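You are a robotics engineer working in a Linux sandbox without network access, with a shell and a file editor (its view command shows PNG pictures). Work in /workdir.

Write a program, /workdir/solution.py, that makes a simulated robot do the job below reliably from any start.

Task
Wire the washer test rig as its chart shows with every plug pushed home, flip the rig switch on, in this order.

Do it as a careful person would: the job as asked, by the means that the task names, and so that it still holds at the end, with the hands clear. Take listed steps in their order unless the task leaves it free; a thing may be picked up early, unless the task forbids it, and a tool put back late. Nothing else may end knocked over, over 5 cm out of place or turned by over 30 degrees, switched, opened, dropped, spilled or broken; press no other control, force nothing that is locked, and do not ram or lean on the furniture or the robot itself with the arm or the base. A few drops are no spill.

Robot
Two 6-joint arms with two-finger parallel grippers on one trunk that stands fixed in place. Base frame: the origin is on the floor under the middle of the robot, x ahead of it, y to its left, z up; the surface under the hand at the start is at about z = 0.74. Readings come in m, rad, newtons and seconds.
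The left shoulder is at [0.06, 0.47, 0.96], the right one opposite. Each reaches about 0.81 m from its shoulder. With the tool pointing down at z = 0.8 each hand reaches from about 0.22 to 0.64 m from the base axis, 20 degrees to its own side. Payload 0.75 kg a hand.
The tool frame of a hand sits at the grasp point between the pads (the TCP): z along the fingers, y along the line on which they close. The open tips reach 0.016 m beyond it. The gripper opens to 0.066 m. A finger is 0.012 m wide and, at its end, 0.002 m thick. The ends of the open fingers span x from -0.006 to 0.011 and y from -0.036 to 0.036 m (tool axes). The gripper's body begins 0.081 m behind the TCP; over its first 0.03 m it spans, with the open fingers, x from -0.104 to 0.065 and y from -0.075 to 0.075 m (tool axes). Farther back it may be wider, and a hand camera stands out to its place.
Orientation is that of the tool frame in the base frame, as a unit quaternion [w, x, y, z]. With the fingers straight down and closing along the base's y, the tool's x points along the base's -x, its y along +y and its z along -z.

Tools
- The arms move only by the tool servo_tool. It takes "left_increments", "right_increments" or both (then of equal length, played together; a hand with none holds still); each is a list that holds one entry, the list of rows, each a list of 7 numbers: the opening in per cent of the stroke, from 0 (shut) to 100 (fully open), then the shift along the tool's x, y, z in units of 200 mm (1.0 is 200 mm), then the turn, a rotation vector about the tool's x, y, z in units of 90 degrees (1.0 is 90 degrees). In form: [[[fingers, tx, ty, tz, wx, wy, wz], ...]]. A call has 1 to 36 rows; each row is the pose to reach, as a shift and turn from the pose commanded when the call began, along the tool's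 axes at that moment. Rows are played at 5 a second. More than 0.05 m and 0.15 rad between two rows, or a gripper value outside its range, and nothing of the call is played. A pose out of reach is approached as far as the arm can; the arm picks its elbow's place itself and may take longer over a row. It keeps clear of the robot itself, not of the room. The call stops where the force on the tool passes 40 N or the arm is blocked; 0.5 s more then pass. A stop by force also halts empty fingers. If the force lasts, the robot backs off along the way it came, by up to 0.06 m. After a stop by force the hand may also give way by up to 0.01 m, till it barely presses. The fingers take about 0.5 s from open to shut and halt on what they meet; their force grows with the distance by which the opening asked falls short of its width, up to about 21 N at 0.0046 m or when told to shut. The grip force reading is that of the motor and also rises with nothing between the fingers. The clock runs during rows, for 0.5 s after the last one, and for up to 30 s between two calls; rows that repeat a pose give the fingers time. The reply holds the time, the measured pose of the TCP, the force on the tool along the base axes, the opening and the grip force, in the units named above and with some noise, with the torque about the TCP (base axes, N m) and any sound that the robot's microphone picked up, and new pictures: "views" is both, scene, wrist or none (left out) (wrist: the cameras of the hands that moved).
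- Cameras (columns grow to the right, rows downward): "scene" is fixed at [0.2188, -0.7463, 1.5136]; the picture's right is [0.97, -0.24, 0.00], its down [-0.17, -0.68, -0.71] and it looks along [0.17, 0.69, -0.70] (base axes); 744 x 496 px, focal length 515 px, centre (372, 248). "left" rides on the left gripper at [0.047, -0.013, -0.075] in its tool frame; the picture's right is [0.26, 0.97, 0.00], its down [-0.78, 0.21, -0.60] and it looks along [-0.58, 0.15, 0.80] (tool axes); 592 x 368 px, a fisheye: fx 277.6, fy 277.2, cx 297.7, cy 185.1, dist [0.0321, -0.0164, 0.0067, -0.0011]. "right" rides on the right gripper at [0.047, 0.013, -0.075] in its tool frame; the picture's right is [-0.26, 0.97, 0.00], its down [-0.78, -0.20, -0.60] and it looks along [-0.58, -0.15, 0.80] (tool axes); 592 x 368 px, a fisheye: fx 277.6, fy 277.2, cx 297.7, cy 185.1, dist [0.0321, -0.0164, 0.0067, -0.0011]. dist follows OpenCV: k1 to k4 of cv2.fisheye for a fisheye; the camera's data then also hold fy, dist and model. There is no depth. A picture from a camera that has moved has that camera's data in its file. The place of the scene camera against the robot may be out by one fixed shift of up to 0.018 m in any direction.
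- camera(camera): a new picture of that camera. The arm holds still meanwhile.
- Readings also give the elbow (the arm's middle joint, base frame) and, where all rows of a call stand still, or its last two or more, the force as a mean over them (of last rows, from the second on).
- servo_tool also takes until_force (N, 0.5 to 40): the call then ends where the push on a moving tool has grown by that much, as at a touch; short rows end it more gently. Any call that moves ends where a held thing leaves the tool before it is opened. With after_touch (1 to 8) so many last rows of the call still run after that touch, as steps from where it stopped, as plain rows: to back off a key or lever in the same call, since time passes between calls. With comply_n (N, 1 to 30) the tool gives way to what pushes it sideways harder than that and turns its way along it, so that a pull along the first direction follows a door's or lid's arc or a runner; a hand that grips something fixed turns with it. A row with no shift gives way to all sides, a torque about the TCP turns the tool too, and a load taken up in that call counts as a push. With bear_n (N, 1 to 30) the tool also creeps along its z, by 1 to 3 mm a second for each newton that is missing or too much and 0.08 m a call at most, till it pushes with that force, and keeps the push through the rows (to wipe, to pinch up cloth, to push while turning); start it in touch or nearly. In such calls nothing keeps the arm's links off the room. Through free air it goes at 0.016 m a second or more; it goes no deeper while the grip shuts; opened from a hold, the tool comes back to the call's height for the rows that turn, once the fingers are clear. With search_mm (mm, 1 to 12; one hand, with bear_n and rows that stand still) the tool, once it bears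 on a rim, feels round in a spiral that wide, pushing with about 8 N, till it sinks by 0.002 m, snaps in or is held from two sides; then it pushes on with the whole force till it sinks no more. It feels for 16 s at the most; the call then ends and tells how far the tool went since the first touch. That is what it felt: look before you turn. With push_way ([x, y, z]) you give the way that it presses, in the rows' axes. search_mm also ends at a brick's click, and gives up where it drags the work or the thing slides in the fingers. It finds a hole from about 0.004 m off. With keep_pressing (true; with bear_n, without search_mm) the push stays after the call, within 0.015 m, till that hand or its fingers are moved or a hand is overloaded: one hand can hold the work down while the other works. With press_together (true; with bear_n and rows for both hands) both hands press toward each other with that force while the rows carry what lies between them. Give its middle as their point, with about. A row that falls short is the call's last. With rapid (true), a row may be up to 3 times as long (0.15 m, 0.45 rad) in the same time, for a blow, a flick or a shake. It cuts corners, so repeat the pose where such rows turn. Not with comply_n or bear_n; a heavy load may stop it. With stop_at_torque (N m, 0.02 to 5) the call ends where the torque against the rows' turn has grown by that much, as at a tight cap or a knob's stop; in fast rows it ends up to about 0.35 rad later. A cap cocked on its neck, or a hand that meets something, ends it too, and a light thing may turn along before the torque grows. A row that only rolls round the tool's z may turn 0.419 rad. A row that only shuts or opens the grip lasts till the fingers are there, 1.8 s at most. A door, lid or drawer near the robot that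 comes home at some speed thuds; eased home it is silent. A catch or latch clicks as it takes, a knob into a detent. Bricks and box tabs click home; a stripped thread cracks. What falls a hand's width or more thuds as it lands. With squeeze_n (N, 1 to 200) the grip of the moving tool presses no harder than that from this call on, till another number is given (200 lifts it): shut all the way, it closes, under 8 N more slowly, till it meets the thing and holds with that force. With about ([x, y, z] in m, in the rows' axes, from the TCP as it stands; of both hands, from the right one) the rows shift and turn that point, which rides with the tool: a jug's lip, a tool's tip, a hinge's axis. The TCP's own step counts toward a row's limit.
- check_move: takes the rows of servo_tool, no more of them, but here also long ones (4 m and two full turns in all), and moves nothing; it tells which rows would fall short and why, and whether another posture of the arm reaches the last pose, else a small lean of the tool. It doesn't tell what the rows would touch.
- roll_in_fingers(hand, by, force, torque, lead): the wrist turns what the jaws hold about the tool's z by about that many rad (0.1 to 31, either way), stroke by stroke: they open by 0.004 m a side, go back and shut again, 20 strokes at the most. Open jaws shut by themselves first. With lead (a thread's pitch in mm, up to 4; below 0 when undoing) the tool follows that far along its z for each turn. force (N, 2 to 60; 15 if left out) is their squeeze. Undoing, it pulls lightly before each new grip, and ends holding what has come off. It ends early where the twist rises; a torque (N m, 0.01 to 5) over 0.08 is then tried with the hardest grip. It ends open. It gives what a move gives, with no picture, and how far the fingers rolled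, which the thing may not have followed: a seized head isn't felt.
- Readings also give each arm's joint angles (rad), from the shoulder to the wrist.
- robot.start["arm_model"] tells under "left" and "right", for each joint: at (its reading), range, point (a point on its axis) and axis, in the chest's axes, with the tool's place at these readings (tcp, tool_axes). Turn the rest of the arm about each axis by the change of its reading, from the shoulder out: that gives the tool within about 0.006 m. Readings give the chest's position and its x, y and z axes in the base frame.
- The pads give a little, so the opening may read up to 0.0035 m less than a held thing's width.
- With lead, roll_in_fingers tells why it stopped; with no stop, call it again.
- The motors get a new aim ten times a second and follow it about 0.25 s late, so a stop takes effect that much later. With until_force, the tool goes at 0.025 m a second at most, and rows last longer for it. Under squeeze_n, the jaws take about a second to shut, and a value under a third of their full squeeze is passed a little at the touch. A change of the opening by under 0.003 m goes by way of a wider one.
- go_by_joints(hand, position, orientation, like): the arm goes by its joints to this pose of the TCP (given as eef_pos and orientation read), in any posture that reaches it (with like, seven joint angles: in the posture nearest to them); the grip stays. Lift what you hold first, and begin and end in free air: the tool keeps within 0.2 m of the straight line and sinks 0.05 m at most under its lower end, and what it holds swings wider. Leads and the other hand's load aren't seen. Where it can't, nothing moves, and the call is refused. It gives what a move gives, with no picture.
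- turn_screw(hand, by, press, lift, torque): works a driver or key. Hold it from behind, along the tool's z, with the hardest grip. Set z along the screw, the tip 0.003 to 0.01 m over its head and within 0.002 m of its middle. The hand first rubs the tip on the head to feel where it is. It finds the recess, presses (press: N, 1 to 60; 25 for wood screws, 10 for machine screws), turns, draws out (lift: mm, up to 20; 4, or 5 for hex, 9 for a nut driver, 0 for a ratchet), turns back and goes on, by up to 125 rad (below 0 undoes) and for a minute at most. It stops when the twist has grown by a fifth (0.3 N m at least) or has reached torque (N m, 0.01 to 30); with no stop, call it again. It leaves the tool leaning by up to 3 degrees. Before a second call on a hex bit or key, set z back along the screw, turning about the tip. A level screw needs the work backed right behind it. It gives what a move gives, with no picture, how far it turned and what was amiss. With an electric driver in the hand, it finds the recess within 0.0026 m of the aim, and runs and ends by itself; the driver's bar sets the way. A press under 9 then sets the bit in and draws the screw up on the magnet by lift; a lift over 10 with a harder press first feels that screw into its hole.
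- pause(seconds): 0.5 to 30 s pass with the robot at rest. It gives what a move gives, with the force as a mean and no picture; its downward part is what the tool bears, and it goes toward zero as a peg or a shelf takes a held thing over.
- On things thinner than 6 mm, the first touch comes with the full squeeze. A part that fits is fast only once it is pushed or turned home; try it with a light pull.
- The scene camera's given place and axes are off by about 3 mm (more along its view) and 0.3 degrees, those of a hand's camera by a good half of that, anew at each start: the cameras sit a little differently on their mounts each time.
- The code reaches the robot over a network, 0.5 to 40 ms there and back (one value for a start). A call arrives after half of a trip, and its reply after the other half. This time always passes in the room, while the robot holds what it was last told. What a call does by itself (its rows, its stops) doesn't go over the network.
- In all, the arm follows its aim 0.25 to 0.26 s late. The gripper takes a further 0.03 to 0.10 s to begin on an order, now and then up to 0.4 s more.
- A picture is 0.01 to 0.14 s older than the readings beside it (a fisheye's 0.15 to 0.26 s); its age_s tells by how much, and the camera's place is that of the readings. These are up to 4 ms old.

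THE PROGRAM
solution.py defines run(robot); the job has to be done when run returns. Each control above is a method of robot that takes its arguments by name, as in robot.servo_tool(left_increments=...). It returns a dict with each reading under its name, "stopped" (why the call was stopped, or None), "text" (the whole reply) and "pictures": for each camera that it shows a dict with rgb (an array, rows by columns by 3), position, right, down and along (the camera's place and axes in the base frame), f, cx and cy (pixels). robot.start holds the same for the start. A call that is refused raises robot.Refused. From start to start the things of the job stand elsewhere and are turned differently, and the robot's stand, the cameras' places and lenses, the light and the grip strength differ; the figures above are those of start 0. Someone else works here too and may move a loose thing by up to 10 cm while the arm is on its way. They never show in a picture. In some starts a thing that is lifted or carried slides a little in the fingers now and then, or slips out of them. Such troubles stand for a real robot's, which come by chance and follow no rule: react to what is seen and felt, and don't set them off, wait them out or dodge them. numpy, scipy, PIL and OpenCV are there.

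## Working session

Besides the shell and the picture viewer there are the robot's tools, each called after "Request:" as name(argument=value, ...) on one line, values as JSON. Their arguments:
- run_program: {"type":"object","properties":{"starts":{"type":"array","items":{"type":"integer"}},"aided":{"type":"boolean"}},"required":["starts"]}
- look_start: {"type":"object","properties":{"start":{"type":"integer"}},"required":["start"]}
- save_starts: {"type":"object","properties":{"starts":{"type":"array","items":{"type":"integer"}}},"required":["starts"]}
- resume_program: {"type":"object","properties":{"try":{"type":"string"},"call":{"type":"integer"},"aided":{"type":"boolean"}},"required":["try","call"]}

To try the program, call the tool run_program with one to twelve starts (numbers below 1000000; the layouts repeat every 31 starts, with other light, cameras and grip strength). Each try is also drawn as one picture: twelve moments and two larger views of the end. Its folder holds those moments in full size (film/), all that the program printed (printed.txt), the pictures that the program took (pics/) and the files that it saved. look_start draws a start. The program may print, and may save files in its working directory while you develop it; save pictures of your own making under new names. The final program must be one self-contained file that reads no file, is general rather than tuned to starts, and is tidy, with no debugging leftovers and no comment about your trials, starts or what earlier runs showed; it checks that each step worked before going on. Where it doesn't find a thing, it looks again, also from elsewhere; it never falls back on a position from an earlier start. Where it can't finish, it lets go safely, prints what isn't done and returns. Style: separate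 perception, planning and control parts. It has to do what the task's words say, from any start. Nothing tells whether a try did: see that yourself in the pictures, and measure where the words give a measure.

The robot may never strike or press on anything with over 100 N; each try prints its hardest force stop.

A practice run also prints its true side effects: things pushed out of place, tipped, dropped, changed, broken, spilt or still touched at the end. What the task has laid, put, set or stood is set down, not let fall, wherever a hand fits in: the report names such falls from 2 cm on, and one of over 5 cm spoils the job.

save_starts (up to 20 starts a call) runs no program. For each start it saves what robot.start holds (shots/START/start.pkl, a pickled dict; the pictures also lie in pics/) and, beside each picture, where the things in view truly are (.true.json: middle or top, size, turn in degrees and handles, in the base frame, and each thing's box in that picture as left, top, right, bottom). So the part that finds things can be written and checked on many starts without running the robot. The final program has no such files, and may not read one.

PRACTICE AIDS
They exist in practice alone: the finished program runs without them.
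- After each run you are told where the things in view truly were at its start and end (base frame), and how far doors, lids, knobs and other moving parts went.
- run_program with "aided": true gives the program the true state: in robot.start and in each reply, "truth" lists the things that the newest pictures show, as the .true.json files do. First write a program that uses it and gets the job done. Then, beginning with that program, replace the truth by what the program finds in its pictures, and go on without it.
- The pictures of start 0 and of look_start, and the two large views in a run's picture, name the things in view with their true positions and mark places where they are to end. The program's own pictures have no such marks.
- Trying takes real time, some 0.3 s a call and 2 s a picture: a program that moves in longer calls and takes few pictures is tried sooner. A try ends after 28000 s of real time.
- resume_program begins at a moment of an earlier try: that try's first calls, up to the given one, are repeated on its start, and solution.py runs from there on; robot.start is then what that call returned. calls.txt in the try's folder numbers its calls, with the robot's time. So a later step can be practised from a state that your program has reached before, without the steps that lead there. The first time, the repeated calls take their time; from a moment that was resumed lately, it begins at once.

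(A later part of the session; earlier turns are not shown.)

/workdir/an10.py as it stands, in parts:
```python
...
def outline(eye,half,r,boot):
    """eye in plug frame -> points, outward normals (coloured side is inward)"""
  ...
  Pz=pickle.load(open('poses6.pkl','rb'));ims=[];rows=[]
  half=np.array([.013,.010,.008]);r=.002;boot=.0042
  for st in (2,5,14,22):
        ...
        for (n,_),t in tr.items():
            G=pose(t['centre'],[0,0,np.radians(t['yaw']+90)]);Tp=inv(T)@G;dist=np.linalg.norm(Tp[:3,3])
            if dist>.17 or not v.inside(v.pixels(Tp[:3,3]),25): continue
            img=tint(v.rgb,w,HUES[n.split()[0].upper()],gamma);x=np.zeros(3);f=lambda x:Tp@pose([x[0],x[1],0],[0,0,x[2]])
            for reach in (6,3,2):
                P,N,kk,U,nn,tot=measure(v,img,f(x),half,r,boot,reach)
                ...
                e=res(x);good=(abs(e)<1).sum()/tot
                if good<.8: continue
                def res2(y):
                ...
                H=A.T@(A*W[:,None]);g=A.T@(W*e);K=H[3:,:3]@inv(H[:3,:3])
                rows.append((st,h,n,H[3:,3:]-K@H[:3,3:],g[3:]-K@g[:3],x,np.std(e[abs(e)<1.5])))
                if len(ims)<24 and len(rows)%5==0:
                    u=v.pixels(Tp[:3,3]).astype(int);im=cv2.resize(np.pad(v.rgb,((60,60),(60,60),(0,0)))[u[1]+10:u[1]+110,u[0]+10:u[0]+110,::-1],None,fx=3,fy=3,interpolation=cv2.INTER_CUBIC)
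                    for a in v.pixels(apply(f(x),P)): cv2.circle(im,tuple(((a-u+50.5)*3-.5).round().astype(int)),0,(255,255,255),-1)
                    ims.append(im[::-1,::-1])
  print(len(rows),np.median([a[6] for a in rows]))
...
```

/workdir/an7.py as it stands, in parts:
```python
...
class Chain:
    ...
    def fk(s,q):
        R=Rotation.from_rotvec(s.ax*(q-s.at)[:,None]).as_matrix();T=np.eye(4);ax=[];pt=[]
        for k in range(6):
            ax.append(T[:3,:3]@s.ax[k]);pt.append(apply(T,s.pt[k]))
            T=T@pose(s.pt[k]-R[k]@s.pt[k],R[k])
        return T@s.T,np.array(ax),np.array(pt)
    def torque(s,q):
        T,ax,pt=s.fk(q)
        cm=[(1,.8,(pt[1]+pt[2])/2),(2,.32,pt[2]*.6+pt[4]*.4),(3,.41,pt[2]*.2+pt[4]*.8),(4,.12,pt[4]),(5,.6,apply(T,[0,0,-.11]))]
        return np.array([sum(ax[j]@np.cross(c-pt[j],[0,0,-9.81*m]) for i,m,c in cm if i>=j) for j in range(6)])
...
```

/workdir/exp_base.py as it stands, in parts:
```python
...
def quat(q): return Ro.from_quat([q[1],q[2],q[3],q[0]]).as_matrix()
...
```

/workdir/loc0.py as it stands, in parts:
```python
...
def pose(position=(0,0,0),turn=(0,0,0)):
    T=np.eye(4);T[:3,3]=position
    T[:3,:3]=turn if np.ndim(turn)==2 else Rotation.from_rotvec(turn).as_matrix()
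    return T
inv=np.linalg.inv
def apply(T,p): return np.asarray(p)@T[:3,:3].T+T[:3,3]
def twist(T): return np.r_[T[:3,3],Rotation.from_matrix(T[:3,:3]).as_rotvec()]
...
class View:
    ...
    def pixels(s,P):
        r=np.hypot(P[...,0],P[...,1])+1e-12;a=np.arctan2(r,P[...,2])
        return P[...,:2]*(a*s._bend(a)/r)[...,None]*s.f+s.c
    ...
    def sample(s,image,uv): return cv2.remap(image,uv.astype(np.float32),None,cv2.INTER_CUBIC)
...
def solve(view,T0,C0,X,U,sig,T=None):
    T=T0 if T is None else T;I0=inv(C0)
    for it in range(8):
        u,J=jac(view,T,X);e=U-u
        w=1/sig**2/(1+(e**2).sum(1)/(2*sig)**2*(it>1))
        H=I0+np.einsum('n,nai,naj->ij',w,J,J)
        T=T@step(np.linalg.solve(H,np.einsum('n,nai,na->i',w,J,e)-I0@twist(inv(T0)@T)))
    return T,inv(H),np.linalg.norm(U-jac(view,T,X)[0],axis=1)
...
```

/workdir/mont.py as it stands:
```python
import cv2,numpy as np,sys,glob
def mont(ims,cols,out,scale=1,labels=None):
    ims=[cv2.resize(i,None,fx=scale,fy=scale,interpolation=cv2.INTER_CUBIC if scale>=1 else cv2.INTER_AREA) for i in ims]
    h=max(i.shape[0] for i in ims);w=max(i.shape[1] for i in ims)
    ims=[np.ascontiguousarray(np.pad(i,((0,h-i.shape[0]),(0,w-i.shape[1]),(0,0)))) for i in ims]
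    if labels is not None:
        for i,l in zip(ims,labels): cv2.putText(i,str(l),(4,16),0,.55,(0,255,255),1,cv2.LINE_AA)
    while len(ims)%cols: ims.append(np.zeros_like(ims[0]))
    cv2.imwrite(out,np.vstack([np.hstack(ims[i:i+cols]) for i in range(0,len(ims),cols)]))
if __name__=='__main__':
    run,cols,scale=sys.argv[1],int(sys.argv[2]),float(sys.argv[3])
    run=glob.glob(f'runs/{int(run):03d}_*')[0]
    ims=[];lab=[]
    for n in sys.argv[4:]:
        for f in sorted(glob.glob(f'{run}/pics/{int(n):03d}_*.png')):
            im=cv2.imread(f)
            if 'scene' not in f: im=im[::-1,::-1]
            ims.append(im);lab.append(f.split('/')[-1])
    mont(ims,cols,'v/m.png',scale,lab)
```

View /workdir/v/m.png

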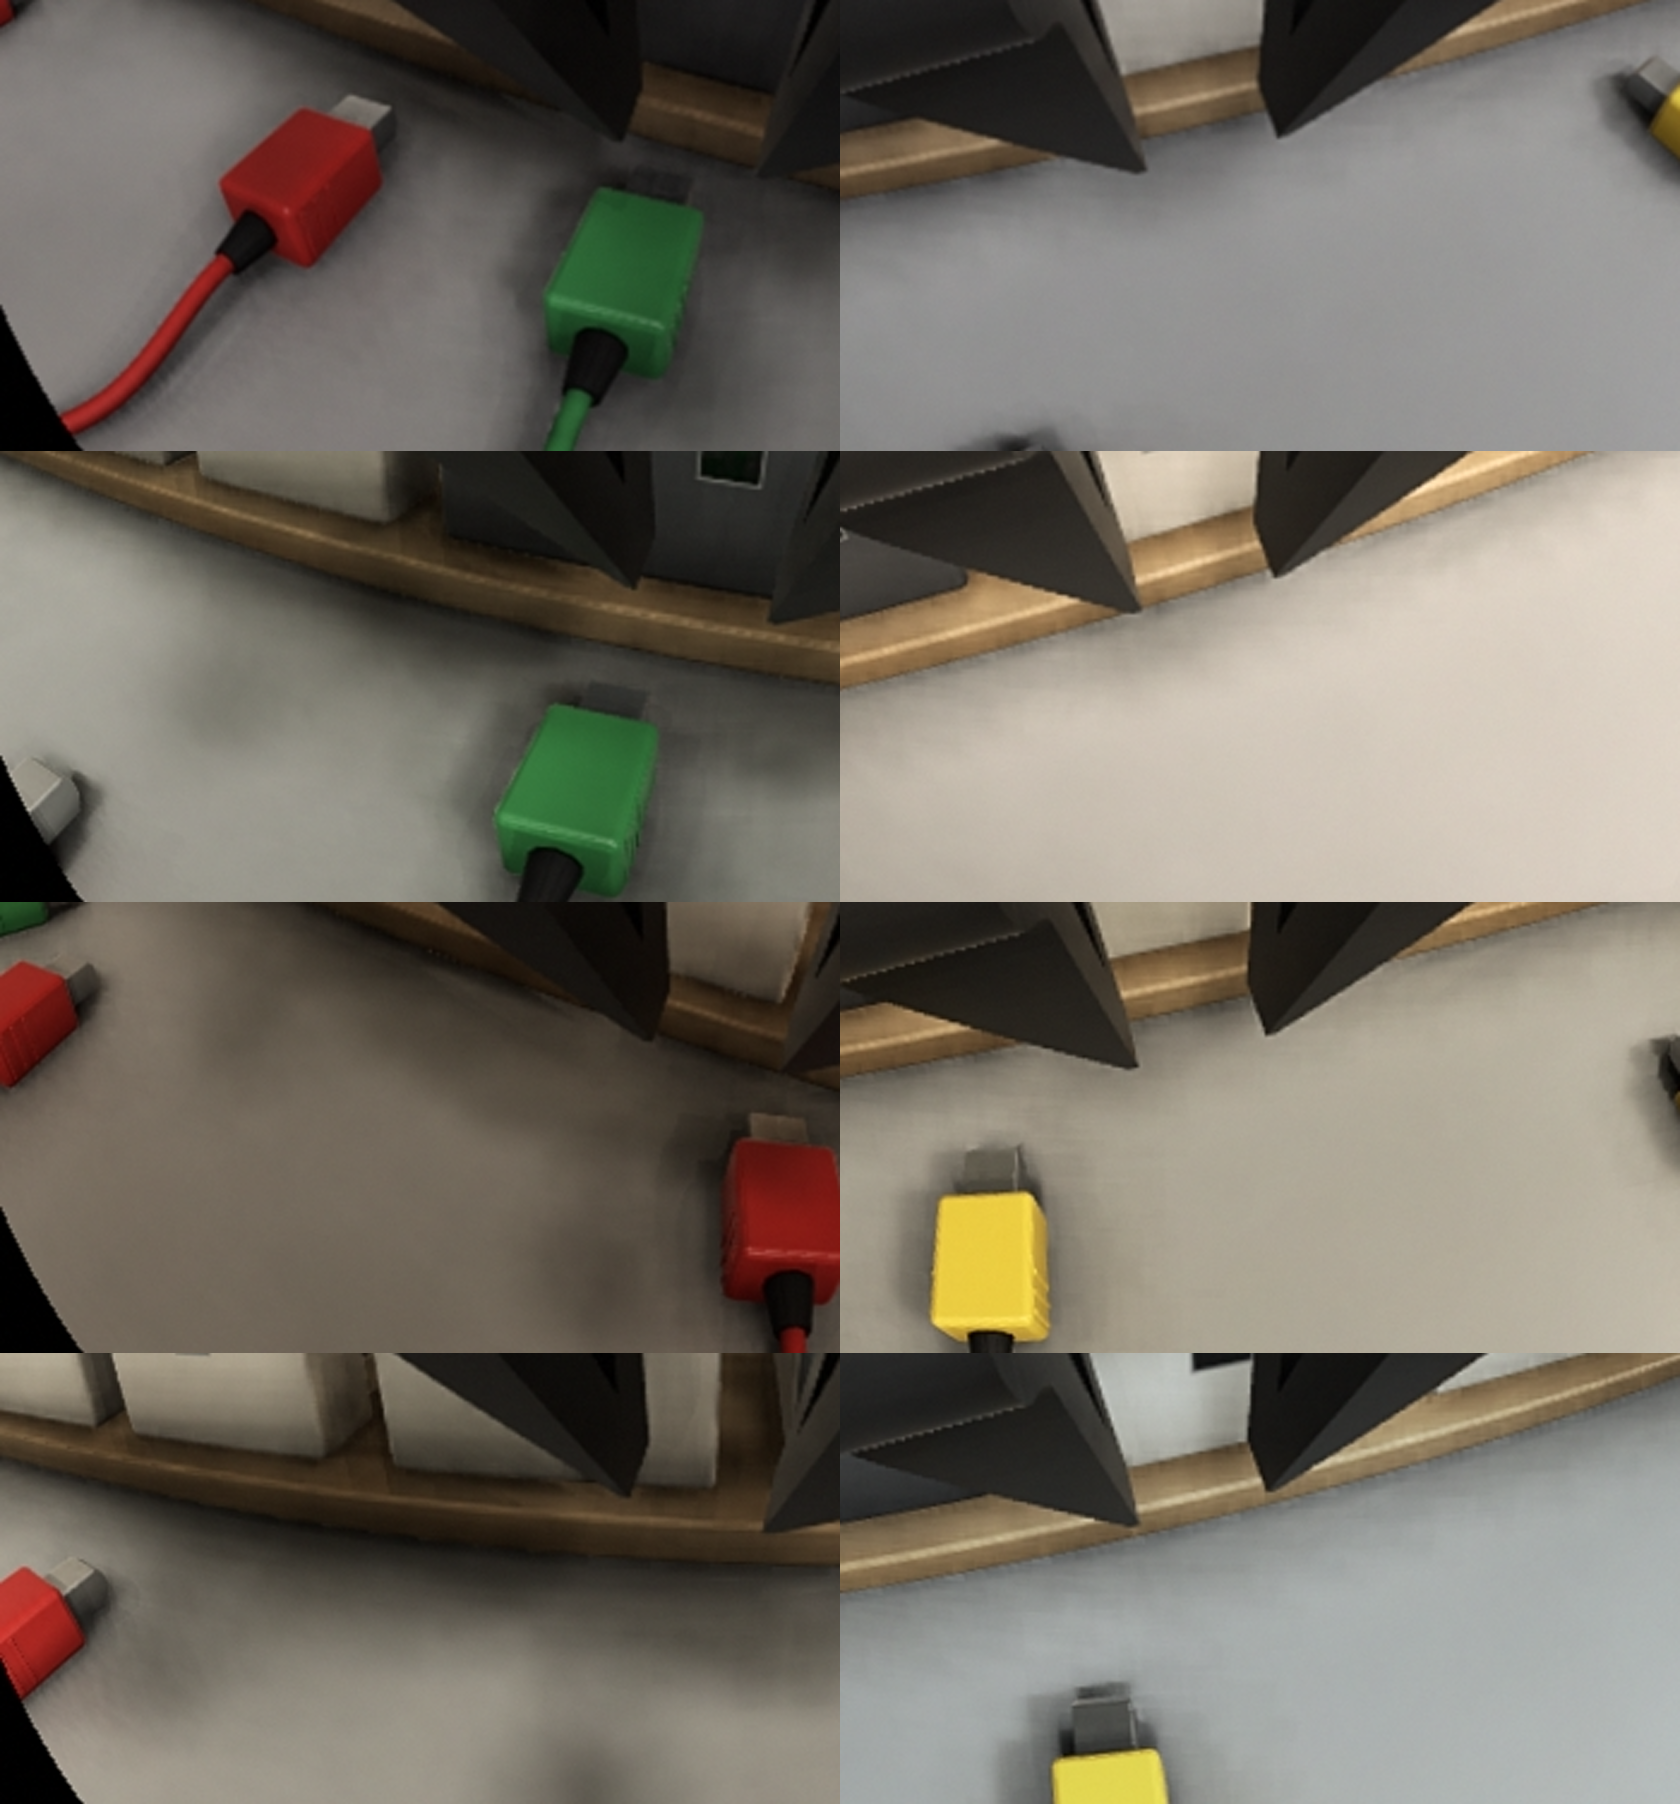

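```bash
cd /workdir; python3 - <<'E'
s=open('an10.py').read()
s=s.replace("""            for reach in (6,3,2):""","""            P,N,kk=outline(inv(Tp)[:3,3],half,r,boot);g=np.stack(np.meshgrid(np.arange(-.012,.0121,.001),np.arange(-.012,.0121,.001),[0]),-1).reshape(-1,1,3)
            sc=(v.sample(img,v.pixels(apply(Tp,P-.002*N+g)))-v.sample(img,v.pixels(apply(Tp,P+.002*N+g)))).sum(1);x=g[sc.argmax(),0]
            for reach in (4,3,2):""")
open('an10.py','w').write(s)
E
python3 an10.py 2.2; python3 an10.py 1
```

```text
4 0.3669133285324837
hx hy hz boot r z bias [ 0.67  0.22  0.07 -0.06 -0.13  0.55 -0.57]
orange plug 2 [ 0.7   0.16 -0.02 -0.02 -0.19  0.42 -0.43]
yellow plug 2 [ 0.58  0.2   0.06 -0.04 -0.12  0.82 -0.55]
(2, 'right') 1 [ 0.59  0.13  0.13 -0.14 -0.51  0.07 -0.45] [ 5.44  3.84 12.36] [0. 0. 0.]
(14, 'right') 1 [ 0.54  0.14 -0.18  0.11 -0.22  0.06 -0.18] [-3.64 -3.59 -7.25] [0. 0. 0.]
(22, 'right') 2 [ 0.67  0.21  0.11  0.    0.08  0.71 -0.51] [-1.12 -0.26 -3.48] [1.   0.55 0.63]
13 0.29230821680053254
hx hy hz boot r z bias [ 0.7   0.32  0.29 -0.18  0.51  1.22 -0.53]
blue plug 4 [ 0.89  0.18  0.04 -0.13  0.01  1.27 -0.39]
green plug 3 [ 0.65  0.23  0.08 -0.15  0.41  1.14 -0.33]
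orange plug 1 [ 0.89  0.45  0.54 -0.42  0.64  0.15 -0.66]
red plug 4 [ 0.28 -0.01  0.03  0.26  0.71  1.3   0.43]
yellow plug 1 [ 0.44  0.3   0.24 -0.28  0.26  0.07 -0.29]
(2, 'right') 1 [ 0.89  0.45  0.54 -0.42  0.64  0.15 -0.66] [ 4.95  3.91 13.35] [0. 0. 0.]
(5, 'left') 5 [ 0.16  0.57  0.38 -0.29  0.29 -0.36 -0.81] [ 2.21  6.16 11.96] [ 1.57  1.28 13.86]
(14, 'left') 4 [0.35 0.07 0.05 0.17 0.74 1.73 0.16] [ 0.52 -1.24 -9.28] [ 2.14  1.12 11.04]
(22, 'right') 3 [ 0.83  0.26  0.17 -0.06  0.55  0.84 -0.25] [ -0.11  -0.48 -10.94] [1.63 0.64 8.32]Traceback (most recent call last):
  File "/workdir/an10.py", line 93, in <module>
    mont(ims,6,'v/m.png')
    ~~~~^^^^^^^^^^^^^^^^^
  File "/workdir/mont.py", line 4, in mont
    h=max(i.shape[0] for i in ims);w=max(i.shape[1] for i in ims)
ValueError: max() iterable argument is empty
```

View /workdir/v/m.png

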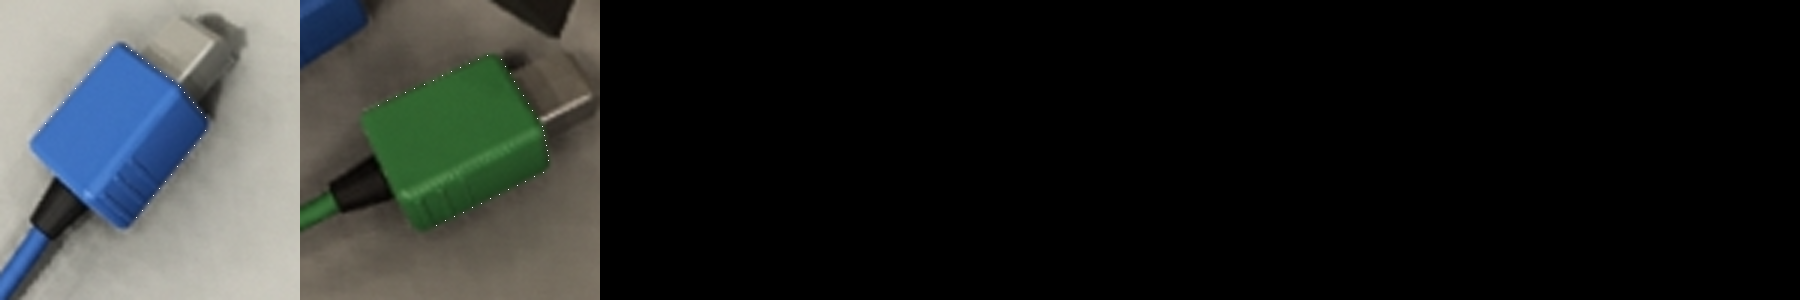

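```bash
cd /workdir; sed -i 's/if good<.8: continue/if good<.45: continue/; s/half=np.array(\[.013,/half=np.array([.0135,/; s/len(rows)%5==0/len(rows)%4==0/' an10.py; sed -i 's/^                    ims.append(im\[::-1,::-1\])/                    for a in U: cv2.circle(im,tuple(((a-u+50.5)*3-.5).round().astype(int)),1,(255,0,255),-1)\n                    ims.append(im[::-1,::-1])/' an10.py; python3 an10.py 2.2; python3 an10.py 1
```

```text
54 0.5146414997865976
hx hy hz boot r z bias [-0.17 -0.32 -0.46  0.02 -0.89  1.31  0.34]
blue plug 9 [-0.35 -0.41 -0.55 -0.08 -0.7   2.06  0.49]
green plug 14 [ 0.11  0.02 -0.19 -0.09 -0.93  0.12 -0.19]
orange plug 10 [-0.3  -0.57 -0.56  0.05 -0.29  4.67  0.33]
red plug 14 [-0.52 -0.67 -0.66  0.33 -1.21  1.16  1.11]
yellow plug 7 [ 0.08 -0.2  -0.24 -0.11 -0.83  1.33 -0.05]
(2, 'left') 8 [-0.44 -0.47 -0.56 -0.01 -0.93  1.74  0.6 ] [-2.64  6.26  6.02] [ 2.19  0.72 20.03]
(2, 'right') 6 [ 0.14 -0.14 -0.32 -0.06 -0.54  1.98 -0.1 ] [3.93 3.78 5.15] [ 1.69  1.05 15.06]
(5, 'left') 11 [ 0.4   0.24 -0.01 -0.01 -1.13 -1.5  -0.41] [ 3.11  7.45 -6.52] [ 2.82  1.88 29.34]
(5, 'right') 5 [ 0.05 -0.18 -0.27  0.19 -0.14  1.4   0.4 ] [ 6.28  5.09 14.75] [ 0.69  1.69 36.35]
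(14, 'left') 10 [-0.48 -0.61 -0.71  0.27 -1.5  -0.07  1.09] [-0.05 -1.21 -9.48] [ 1.96  1.65 20.61]
(14, 'right') 5 [-0.48 -0.75 -0.78  0.09 -0.72  4.24  0.73] [-2.57 -3.39 -9.19] [0.76 1.02 8.65]
(22, 'left') 5 [ 0.39  0.22  0.21  0.1   0.63  2.05 -0.25] [  4.92  -0.2  -24.43] [ 1.72  1.67 39.06]
(22, 'right') 4 [-0.1  -0.43 -0.57  0.   -0.21  4.33  0.2 ] [ 0.9  -0.33 -6.42] [ 1.61  0.81 12.11]
55 0.37856345933959157
hx hy hz boot r z bias [ 0.31  0.03 -0.   -0.13  0.17  1.48 -0.02]
blue plug 10 [ 0.2  -0.15 -0.2  -0.09 -0.05  2.25  0.1 ]
green plug 14 [ 0.34  0.09  0.07 -0.21  0.17  1.08 -0.16]
orange plug 11 [ 0.34 -0.03 -0.05 -0.08  0.18  1.55  0.15]
red plug 14 [ 0.38  0.12  0.1  -0.12  0.47  1.62 -0.11]
yellow plug 6 [ 0.62  0.27  0.34 -0.16  0.09 -0.28 -0.29]
(2, 'left') 8 [ 0.03 -0.31 -0.29 -0.1   0.1   2.44  0.5 ] [-3.25  6.39 16.96] [2.15 0.65 7.6 ]
(2, 'right') 6 [ 0.71  0.31  0.31 -0.34  0.35  1.07 -0.49] [ 3.72  3.74 11.45] [ 2.25  1.09 15.56]
(5, 'left') 11 [ 0.6   0.22  0.17 -0.25  0.28  1.09 -0.4 ] [2.65 7.3  4.83] [ 2.21  1.59 20.09]
(5, 'right') 5 [ 0.24 -0.09 -0.21  0.06  0.08  1.41  0.41] [ 5.83  5.12 11.39] [ 0.7   1.63 23.08]
(14, 'left') 10 [ 0.37  0.22  0.21 -0.14  0.4   0.8  -0.24] [-0.53 -1.3  -6.33] [1.94 1.41 8.84]
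(14, 'right') 5 [ 0.42 -0.01  0.02  0.09  0.1   0.35  0.3 ] [-2.92 -3.33 -8.04] [0.79 1.04 6.05]
(22, 'left') 6 [ 0.16 -0.   -0.1  -0.12  0.36  2.92 -0.06] [  2.81  -0.49 -21.93] [ 0.51  1.54 17.36]
(22, 'right') 4 [ 0.76  0.37  0.4  -0.08  0.78  0.53 -0.39] [  0.39  -0.3  -11.  ] [1.48 0.67 8.49]
```

View /workdir/v/m.png

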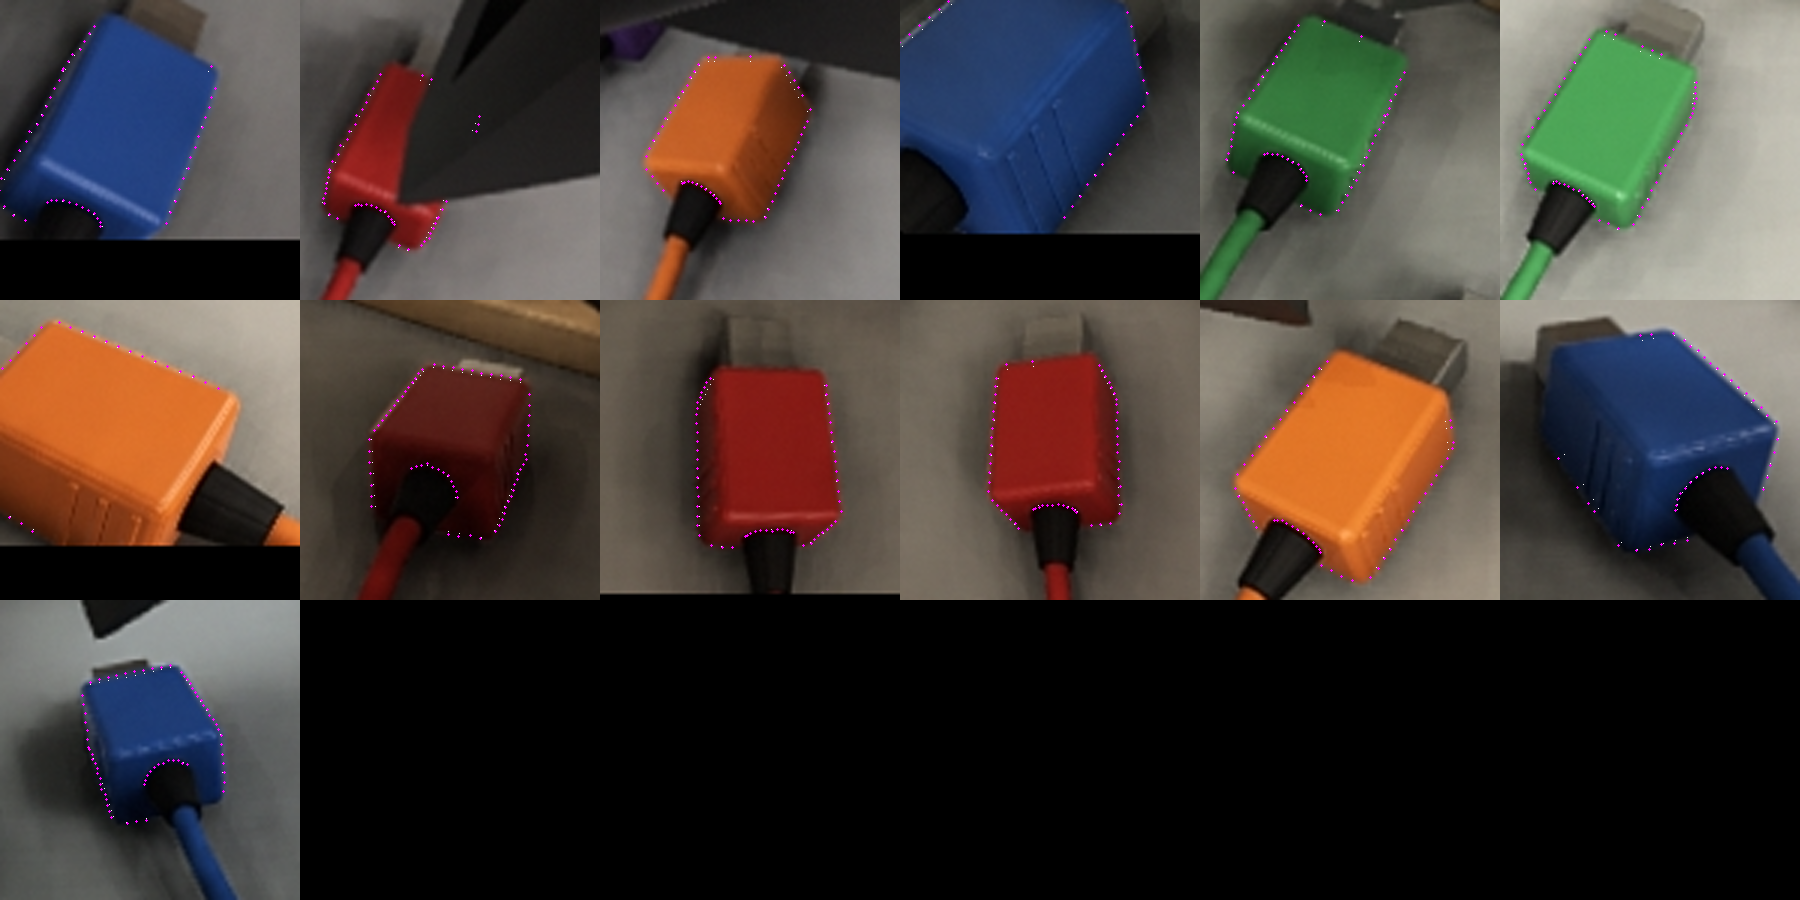

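```bash
cd /workdir; python3 - <<'E'
s=open('an10.py').read()
s=s.replace("half=np.array([.0135,.010,.008]);r=.002;boot=.0042","half=np.array([.014,.010,.008]);r=.002;boot=.004;Z=float(sys.argv[2]);full=[]")
s=s.replace("G=pose(t['centre'],","G=pose(np.array(t['centre'])+[0,0,Z],").replace("dist>.17","dist>.25")
s=s.replace("                rows.append(","                full.append(((st,h,n,_),H,g-H[:,:3]@x))\n                rows.append(")
s=s.replace("  mont(ims,6","""  def sol2(sel,free):
      HH=np.diag(1/np.array(free)**2);gg=np.zeros(7)
      for key in {a[0] for a in full if sel(a[0])}:
          H=sum(a[1] for a in full if a[0]==key);g=sum(a[2] for a in full if a[0]==key);K=H[3:,:3]@inv(H[:3,:3]);HH=HH+H[3:,3:]-K@H[:3,3:];gg+=g[3:]-K@g[:3]
      return -np.linalg.solve(HH,gg)*([1000]*6+[1])
  print('multi',sol2(lambda k:True,[.002]*6+[1]),sol2(lambda k:True,[1e-7]*5+[.01,1]))
  for n in sorted({a[:2] for a in rows}): print(n,sol2(lambda k:k[:2]==n,[.002]*6+[1]),sol2(lambda k:k[:2]==n,[1e-7]*5+[.01,1]))
  mont(ims,6""")
open('an10.py','w').write(s)
E
python3 an10.py 1 0.001
```

```text
190 0.2526207022201039
hx hy hz boot r z bias [-0.03  0.01 -0.04 -0.05  0.18  0.72  0.02]
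blue plug 27 [-0.22 -0.12 -0.2  -0.05 -0.03  1.51  0.06]
green plug 46 [-0.12 -0.05 -0.09 -0.13  0.06  0.86  0.01]
orange plug 34 [0.01 0.05 0.01 0.05 0.37 0.64 0.08]
red plug 44 [ 0.04  0.08  0.01 -0.06  0.36  0.76 -0.04]
yellow plug 39 [ 0.13  0.11  0.09 -0.03  0.21 -0.13 -0.01]
(2, 'left') 34 [-0.1  -0.05 -0.1  -0.14  0.13  0.83  0.06] [-3.95  6.31 18.41] [ 2.73  0.78 13.33]
(2, 'right') 25 [ 0.17  0.17  0.09 -0.16  0.25 -0.27 -0.03] [ 3.77  4.2  16.92] [2.25 0.98 9.65]
(5, 'left') 25 [-0.11 -0.04 -0.12 -0.08  0.03  1.07 -0.01] [2.13 6.81 9.11] [2.14 1.07 9.43]
(5, 'right') 12 [ 0.11  0.1   0.02  0.07  0.24 -0.1   0.06] [6.18 5.44 9.63] [ 1.96  1.74 23.  ]
(14, 'left') 32 [-0.03  0.04  0.   -0.12  0.16  0.71 -0.1 ] [-0.33 -1.55 -4.24] [1.52 0.99 5.56]
(14, 'right') 22 [ 0.11  0.09  0.09  0.12  0.16 -0.33  0.02] [-3.29 -3.11 -8.23] [1.25 0.6  5.7 ]
(22, 'left') 17 [-0.    0.09  0.01 -0.02  0.38  1.22 -0.05] [ 2.09 -0.2  -5.23] [ 0.65  1.22 11.02]
(22, 'right') 23 [0.13 0.13 0.09 0.13 0.55 0.04 0.02] [ 0.1  -0.58 -5.6 ] [ 1.11  0.73 22.03]
multi [0.01 0.06 0.01 0.   0.38 0.75 0.02] [-0.    0.   -0.   -0.    0.    0.73 -0.09]
(2, 'left') [-0.06 -0.01 -0.01  0.06  0.48  0.64  0.16] [-0.    0.   -0.   -0.    0.    0.61 -0.09]
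(2, 'right') [ 0.4   0.36  0.34 -0.05  1.08  0.54 -0.18] [ 0.   -0.   -0.   -0.    0.    0.5   0.08]
(5, 'left') [-0.11 -0.05 -0.05  0.06  0.2   1.09  0.04] [-0.    0.   -0.   -0.    0.    1.08 -0.21]
(5, 'right') [ 0.02  0.08 -0.03  0.11  0.39  0.55  0.12] [-0.   -0.   -0.   -0.    0.    0.52 -0.04]
(14, 'left') [-0.19 -0.09 -0.18 -0.2  -0.08  1.14  0.03] [-0.    0.   -0.   -0.    0.    1.08 -0.2 ]
(14, 'right') [0.04 0.04 0.03 0.19 0.4  0.6  0.1 ] [-0.    0.   -0.    0.    0.    0.59 -0.04]
(22, 'left') [ 0.04  0.12  0.05  0.    0.4   1.14 -0.09] [-0.    0.   -0.   -0.    0.    1.12 -0.12]
(22, 'right') [ 0.12  0.16  0.08  0.01  0.4   0.43 -0.13] [-0.    0.   -0.   -0.    0.    0.42 -0.08]
```

```bash
cd /workdir; cat > an11.py <<'E'
from an7 import *
from exp_base import quat
rows=[]
for st in (2,5,14,22):
    S,L=pickle.load(open(f'runs/006_start{st}/log.pkl','rb'))
    for h in ('left','right'):
        ch=Chain(S['arm_model'][h],S['chest position']);last=ch.at
        for hh,p,R,o in L:
            if hh!=h: continue
            q0=np.array(o[h+'_joint angles'])[J];Tr=pose(o[h+'_eef_pos'],quat(o[h+'_orientation']))
            q=least_squares(lambda q:np.r_[twist(inv(Tr)@ch.fk(q)[0])/([1e-4]*3+[6e-4]*3),(q-q0)/5e-4],q0).x
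            qc=least_squares(lambda q:twist(inv(pose(p,R))@ch.fk(q)[0]),q).x
            rows.append((st,h,qc-q,q-last,ch.torque(q),q));last=q
lead=np.array([r[2] for r in rows])*1000;dq=np.array([r[3] for r in rows]);tq=np.array([r[4] for r in rows]);Q=np.array([r[5] for r in rows])
im=np.full((600,1500,3),255,np.uint8)
for j in range(6):
    ox,oy=250+500*(j%3),150+300*(j//3);cv2.line(im,(ox-240,oy),(ox+240,oy),(0,0,0));cv2.line(im,(ox,oy-140),(ox,oy+140),(0,0,0))
    for k in (-20,-10,10,20): cv2.line(im,(ox-240,oy-6*k),(ox+240,oy-6*k),(220,220,220))
    for r,l,d in zip(rows,lead[:,j],dq[:,j]): cv2.circle(im,(int(ox+np.clip(d*600,-240,240)),int(oy-l*6)),2,{2:(255,0,0),5:(0,160,0),14:(0,0,255),22:(0,0,0)}[r[0]],-1)
    for s in (1,-1):
        ok=s*dq[:,j]>.02;A=np.c_[np.ones(ok.sum()),tq[ok,j]];c=np.linalg.lstsq(A,lead[ok,j],rcond=None)[0]
        print(j,s,ok.sum(),'mean %.1f sd %.1f'%(lead[ok,j].mean(),lead[ok,j].std()),c,'res %.1f'%np.std(lead[ok,j]-A@c),'tq',tq[:,j].min().round(2),tq[:,j].max().round(2),[round(np.mean([r[2][j]*1000 for r,k in zip(rows,ok) if k and r[:2]==key]),1) for key in sorted({r[:2] for r in rows})])
cv2.imwrite('v/m.png',im)
E
python3 an11.py | sed 's/np.float64//g'
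```

```text
0 1 71 mean 2.7 sd 2.8 [2.68 0.  ] res 2.8 tq 0.0 0.0 [(2.5), (2.8), (1.7), (2.8), (3.6), (3.0), (2.1), (3.4)]
0 -1 99 mean -2.0 sd 3.1 [-1.97  0.  ] res 3.1 tq 0.0 0.0 [(-1.9), (-2.1), (-2.9), (-1.9), (-1.6), (-1.4), (-2.1), (-2.1)]
1 1 79 mean 10.3 sd 3.7 [18.29 -1.29] res 3.4 tq 2.96 8.2 [(8.7), (8.7), (8.9), (13.3), (9.0), (11.4), (11.1), (11.3)]
1 -1 105 mean -22.7 sd 7.9 [ 2.01 -4.66] res 4.0 tq 2.96 8.2 [(-23.6), (-21.5), (-22.8), (-21.4), (-21.3), (-25.1), (-23.3), (-23.4)]
2 1 93 mean 4.2 sd 5.6 [25.46 -7.27] res 5.4 tq 2.34 3.61 [(2.9), (3.6), (6.2), (4.1), (4.7), (5.2), (1.8), (5.2)]
2 -1 85 mean -6.5 sd 4.8 [-13.17   2.27] res 4.7 tq 2.34 3.61 [(-5.5), (-5.3), (-7.7), (-8.5), (-5.0), (-7.1), (-6.2), (-6.9)]
3 1 94 mean -6.4 sd 11.1 [-13.58  86.6 ] res 8.9 tq -0.02 0.34 [(-6.5), (-11.3), (7.4), (-9.2), (-8.9), (-13.2), (-5.1), (-2.7)]
3 -1 73 mean -6.9 sd 8.0 [-13.25  40.26] res 6.8 tq -0.02 0.34 [(-6.7), (-9.8), (2.9), (-8.6), (-10.5), (-12.8), (-4.2), (-2.5)]
4 1 73 mean 3.2 sd 4.8 [ 2.6  11.26] res 4.8 tq -0.1 0.13 [(2.7), (6.3), (0.7), (6.5), (1.8), (3.8), (3.5), (0.8)]
4 -1 107 mean -2.8 sd 4.6 [-5.32 42.92] res 4.2 tq -0.1 0.13 [(-2.4), (-1.9), (-6.9), (-3.3), (-1.8), (-2.1), (-1.3), (-3.1)]
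5 1 63 mean 5.1 sd 7.7 [    5.25 16722.37] res 7.6 tq -0.0 0.0 [(4.0), (8.8), (-0.1), (6.6), (5.8), (8.7), (3.1), (3.5)]
5 -1 124 mean 1.5 sd 9.0 [    1.65 30569.94] res 8.7 tq -0.0 0.0 [(1.4), (4.0), (-8.2), (4.1), (3.9), (7.5), (-0.3), (-1.0)]
```

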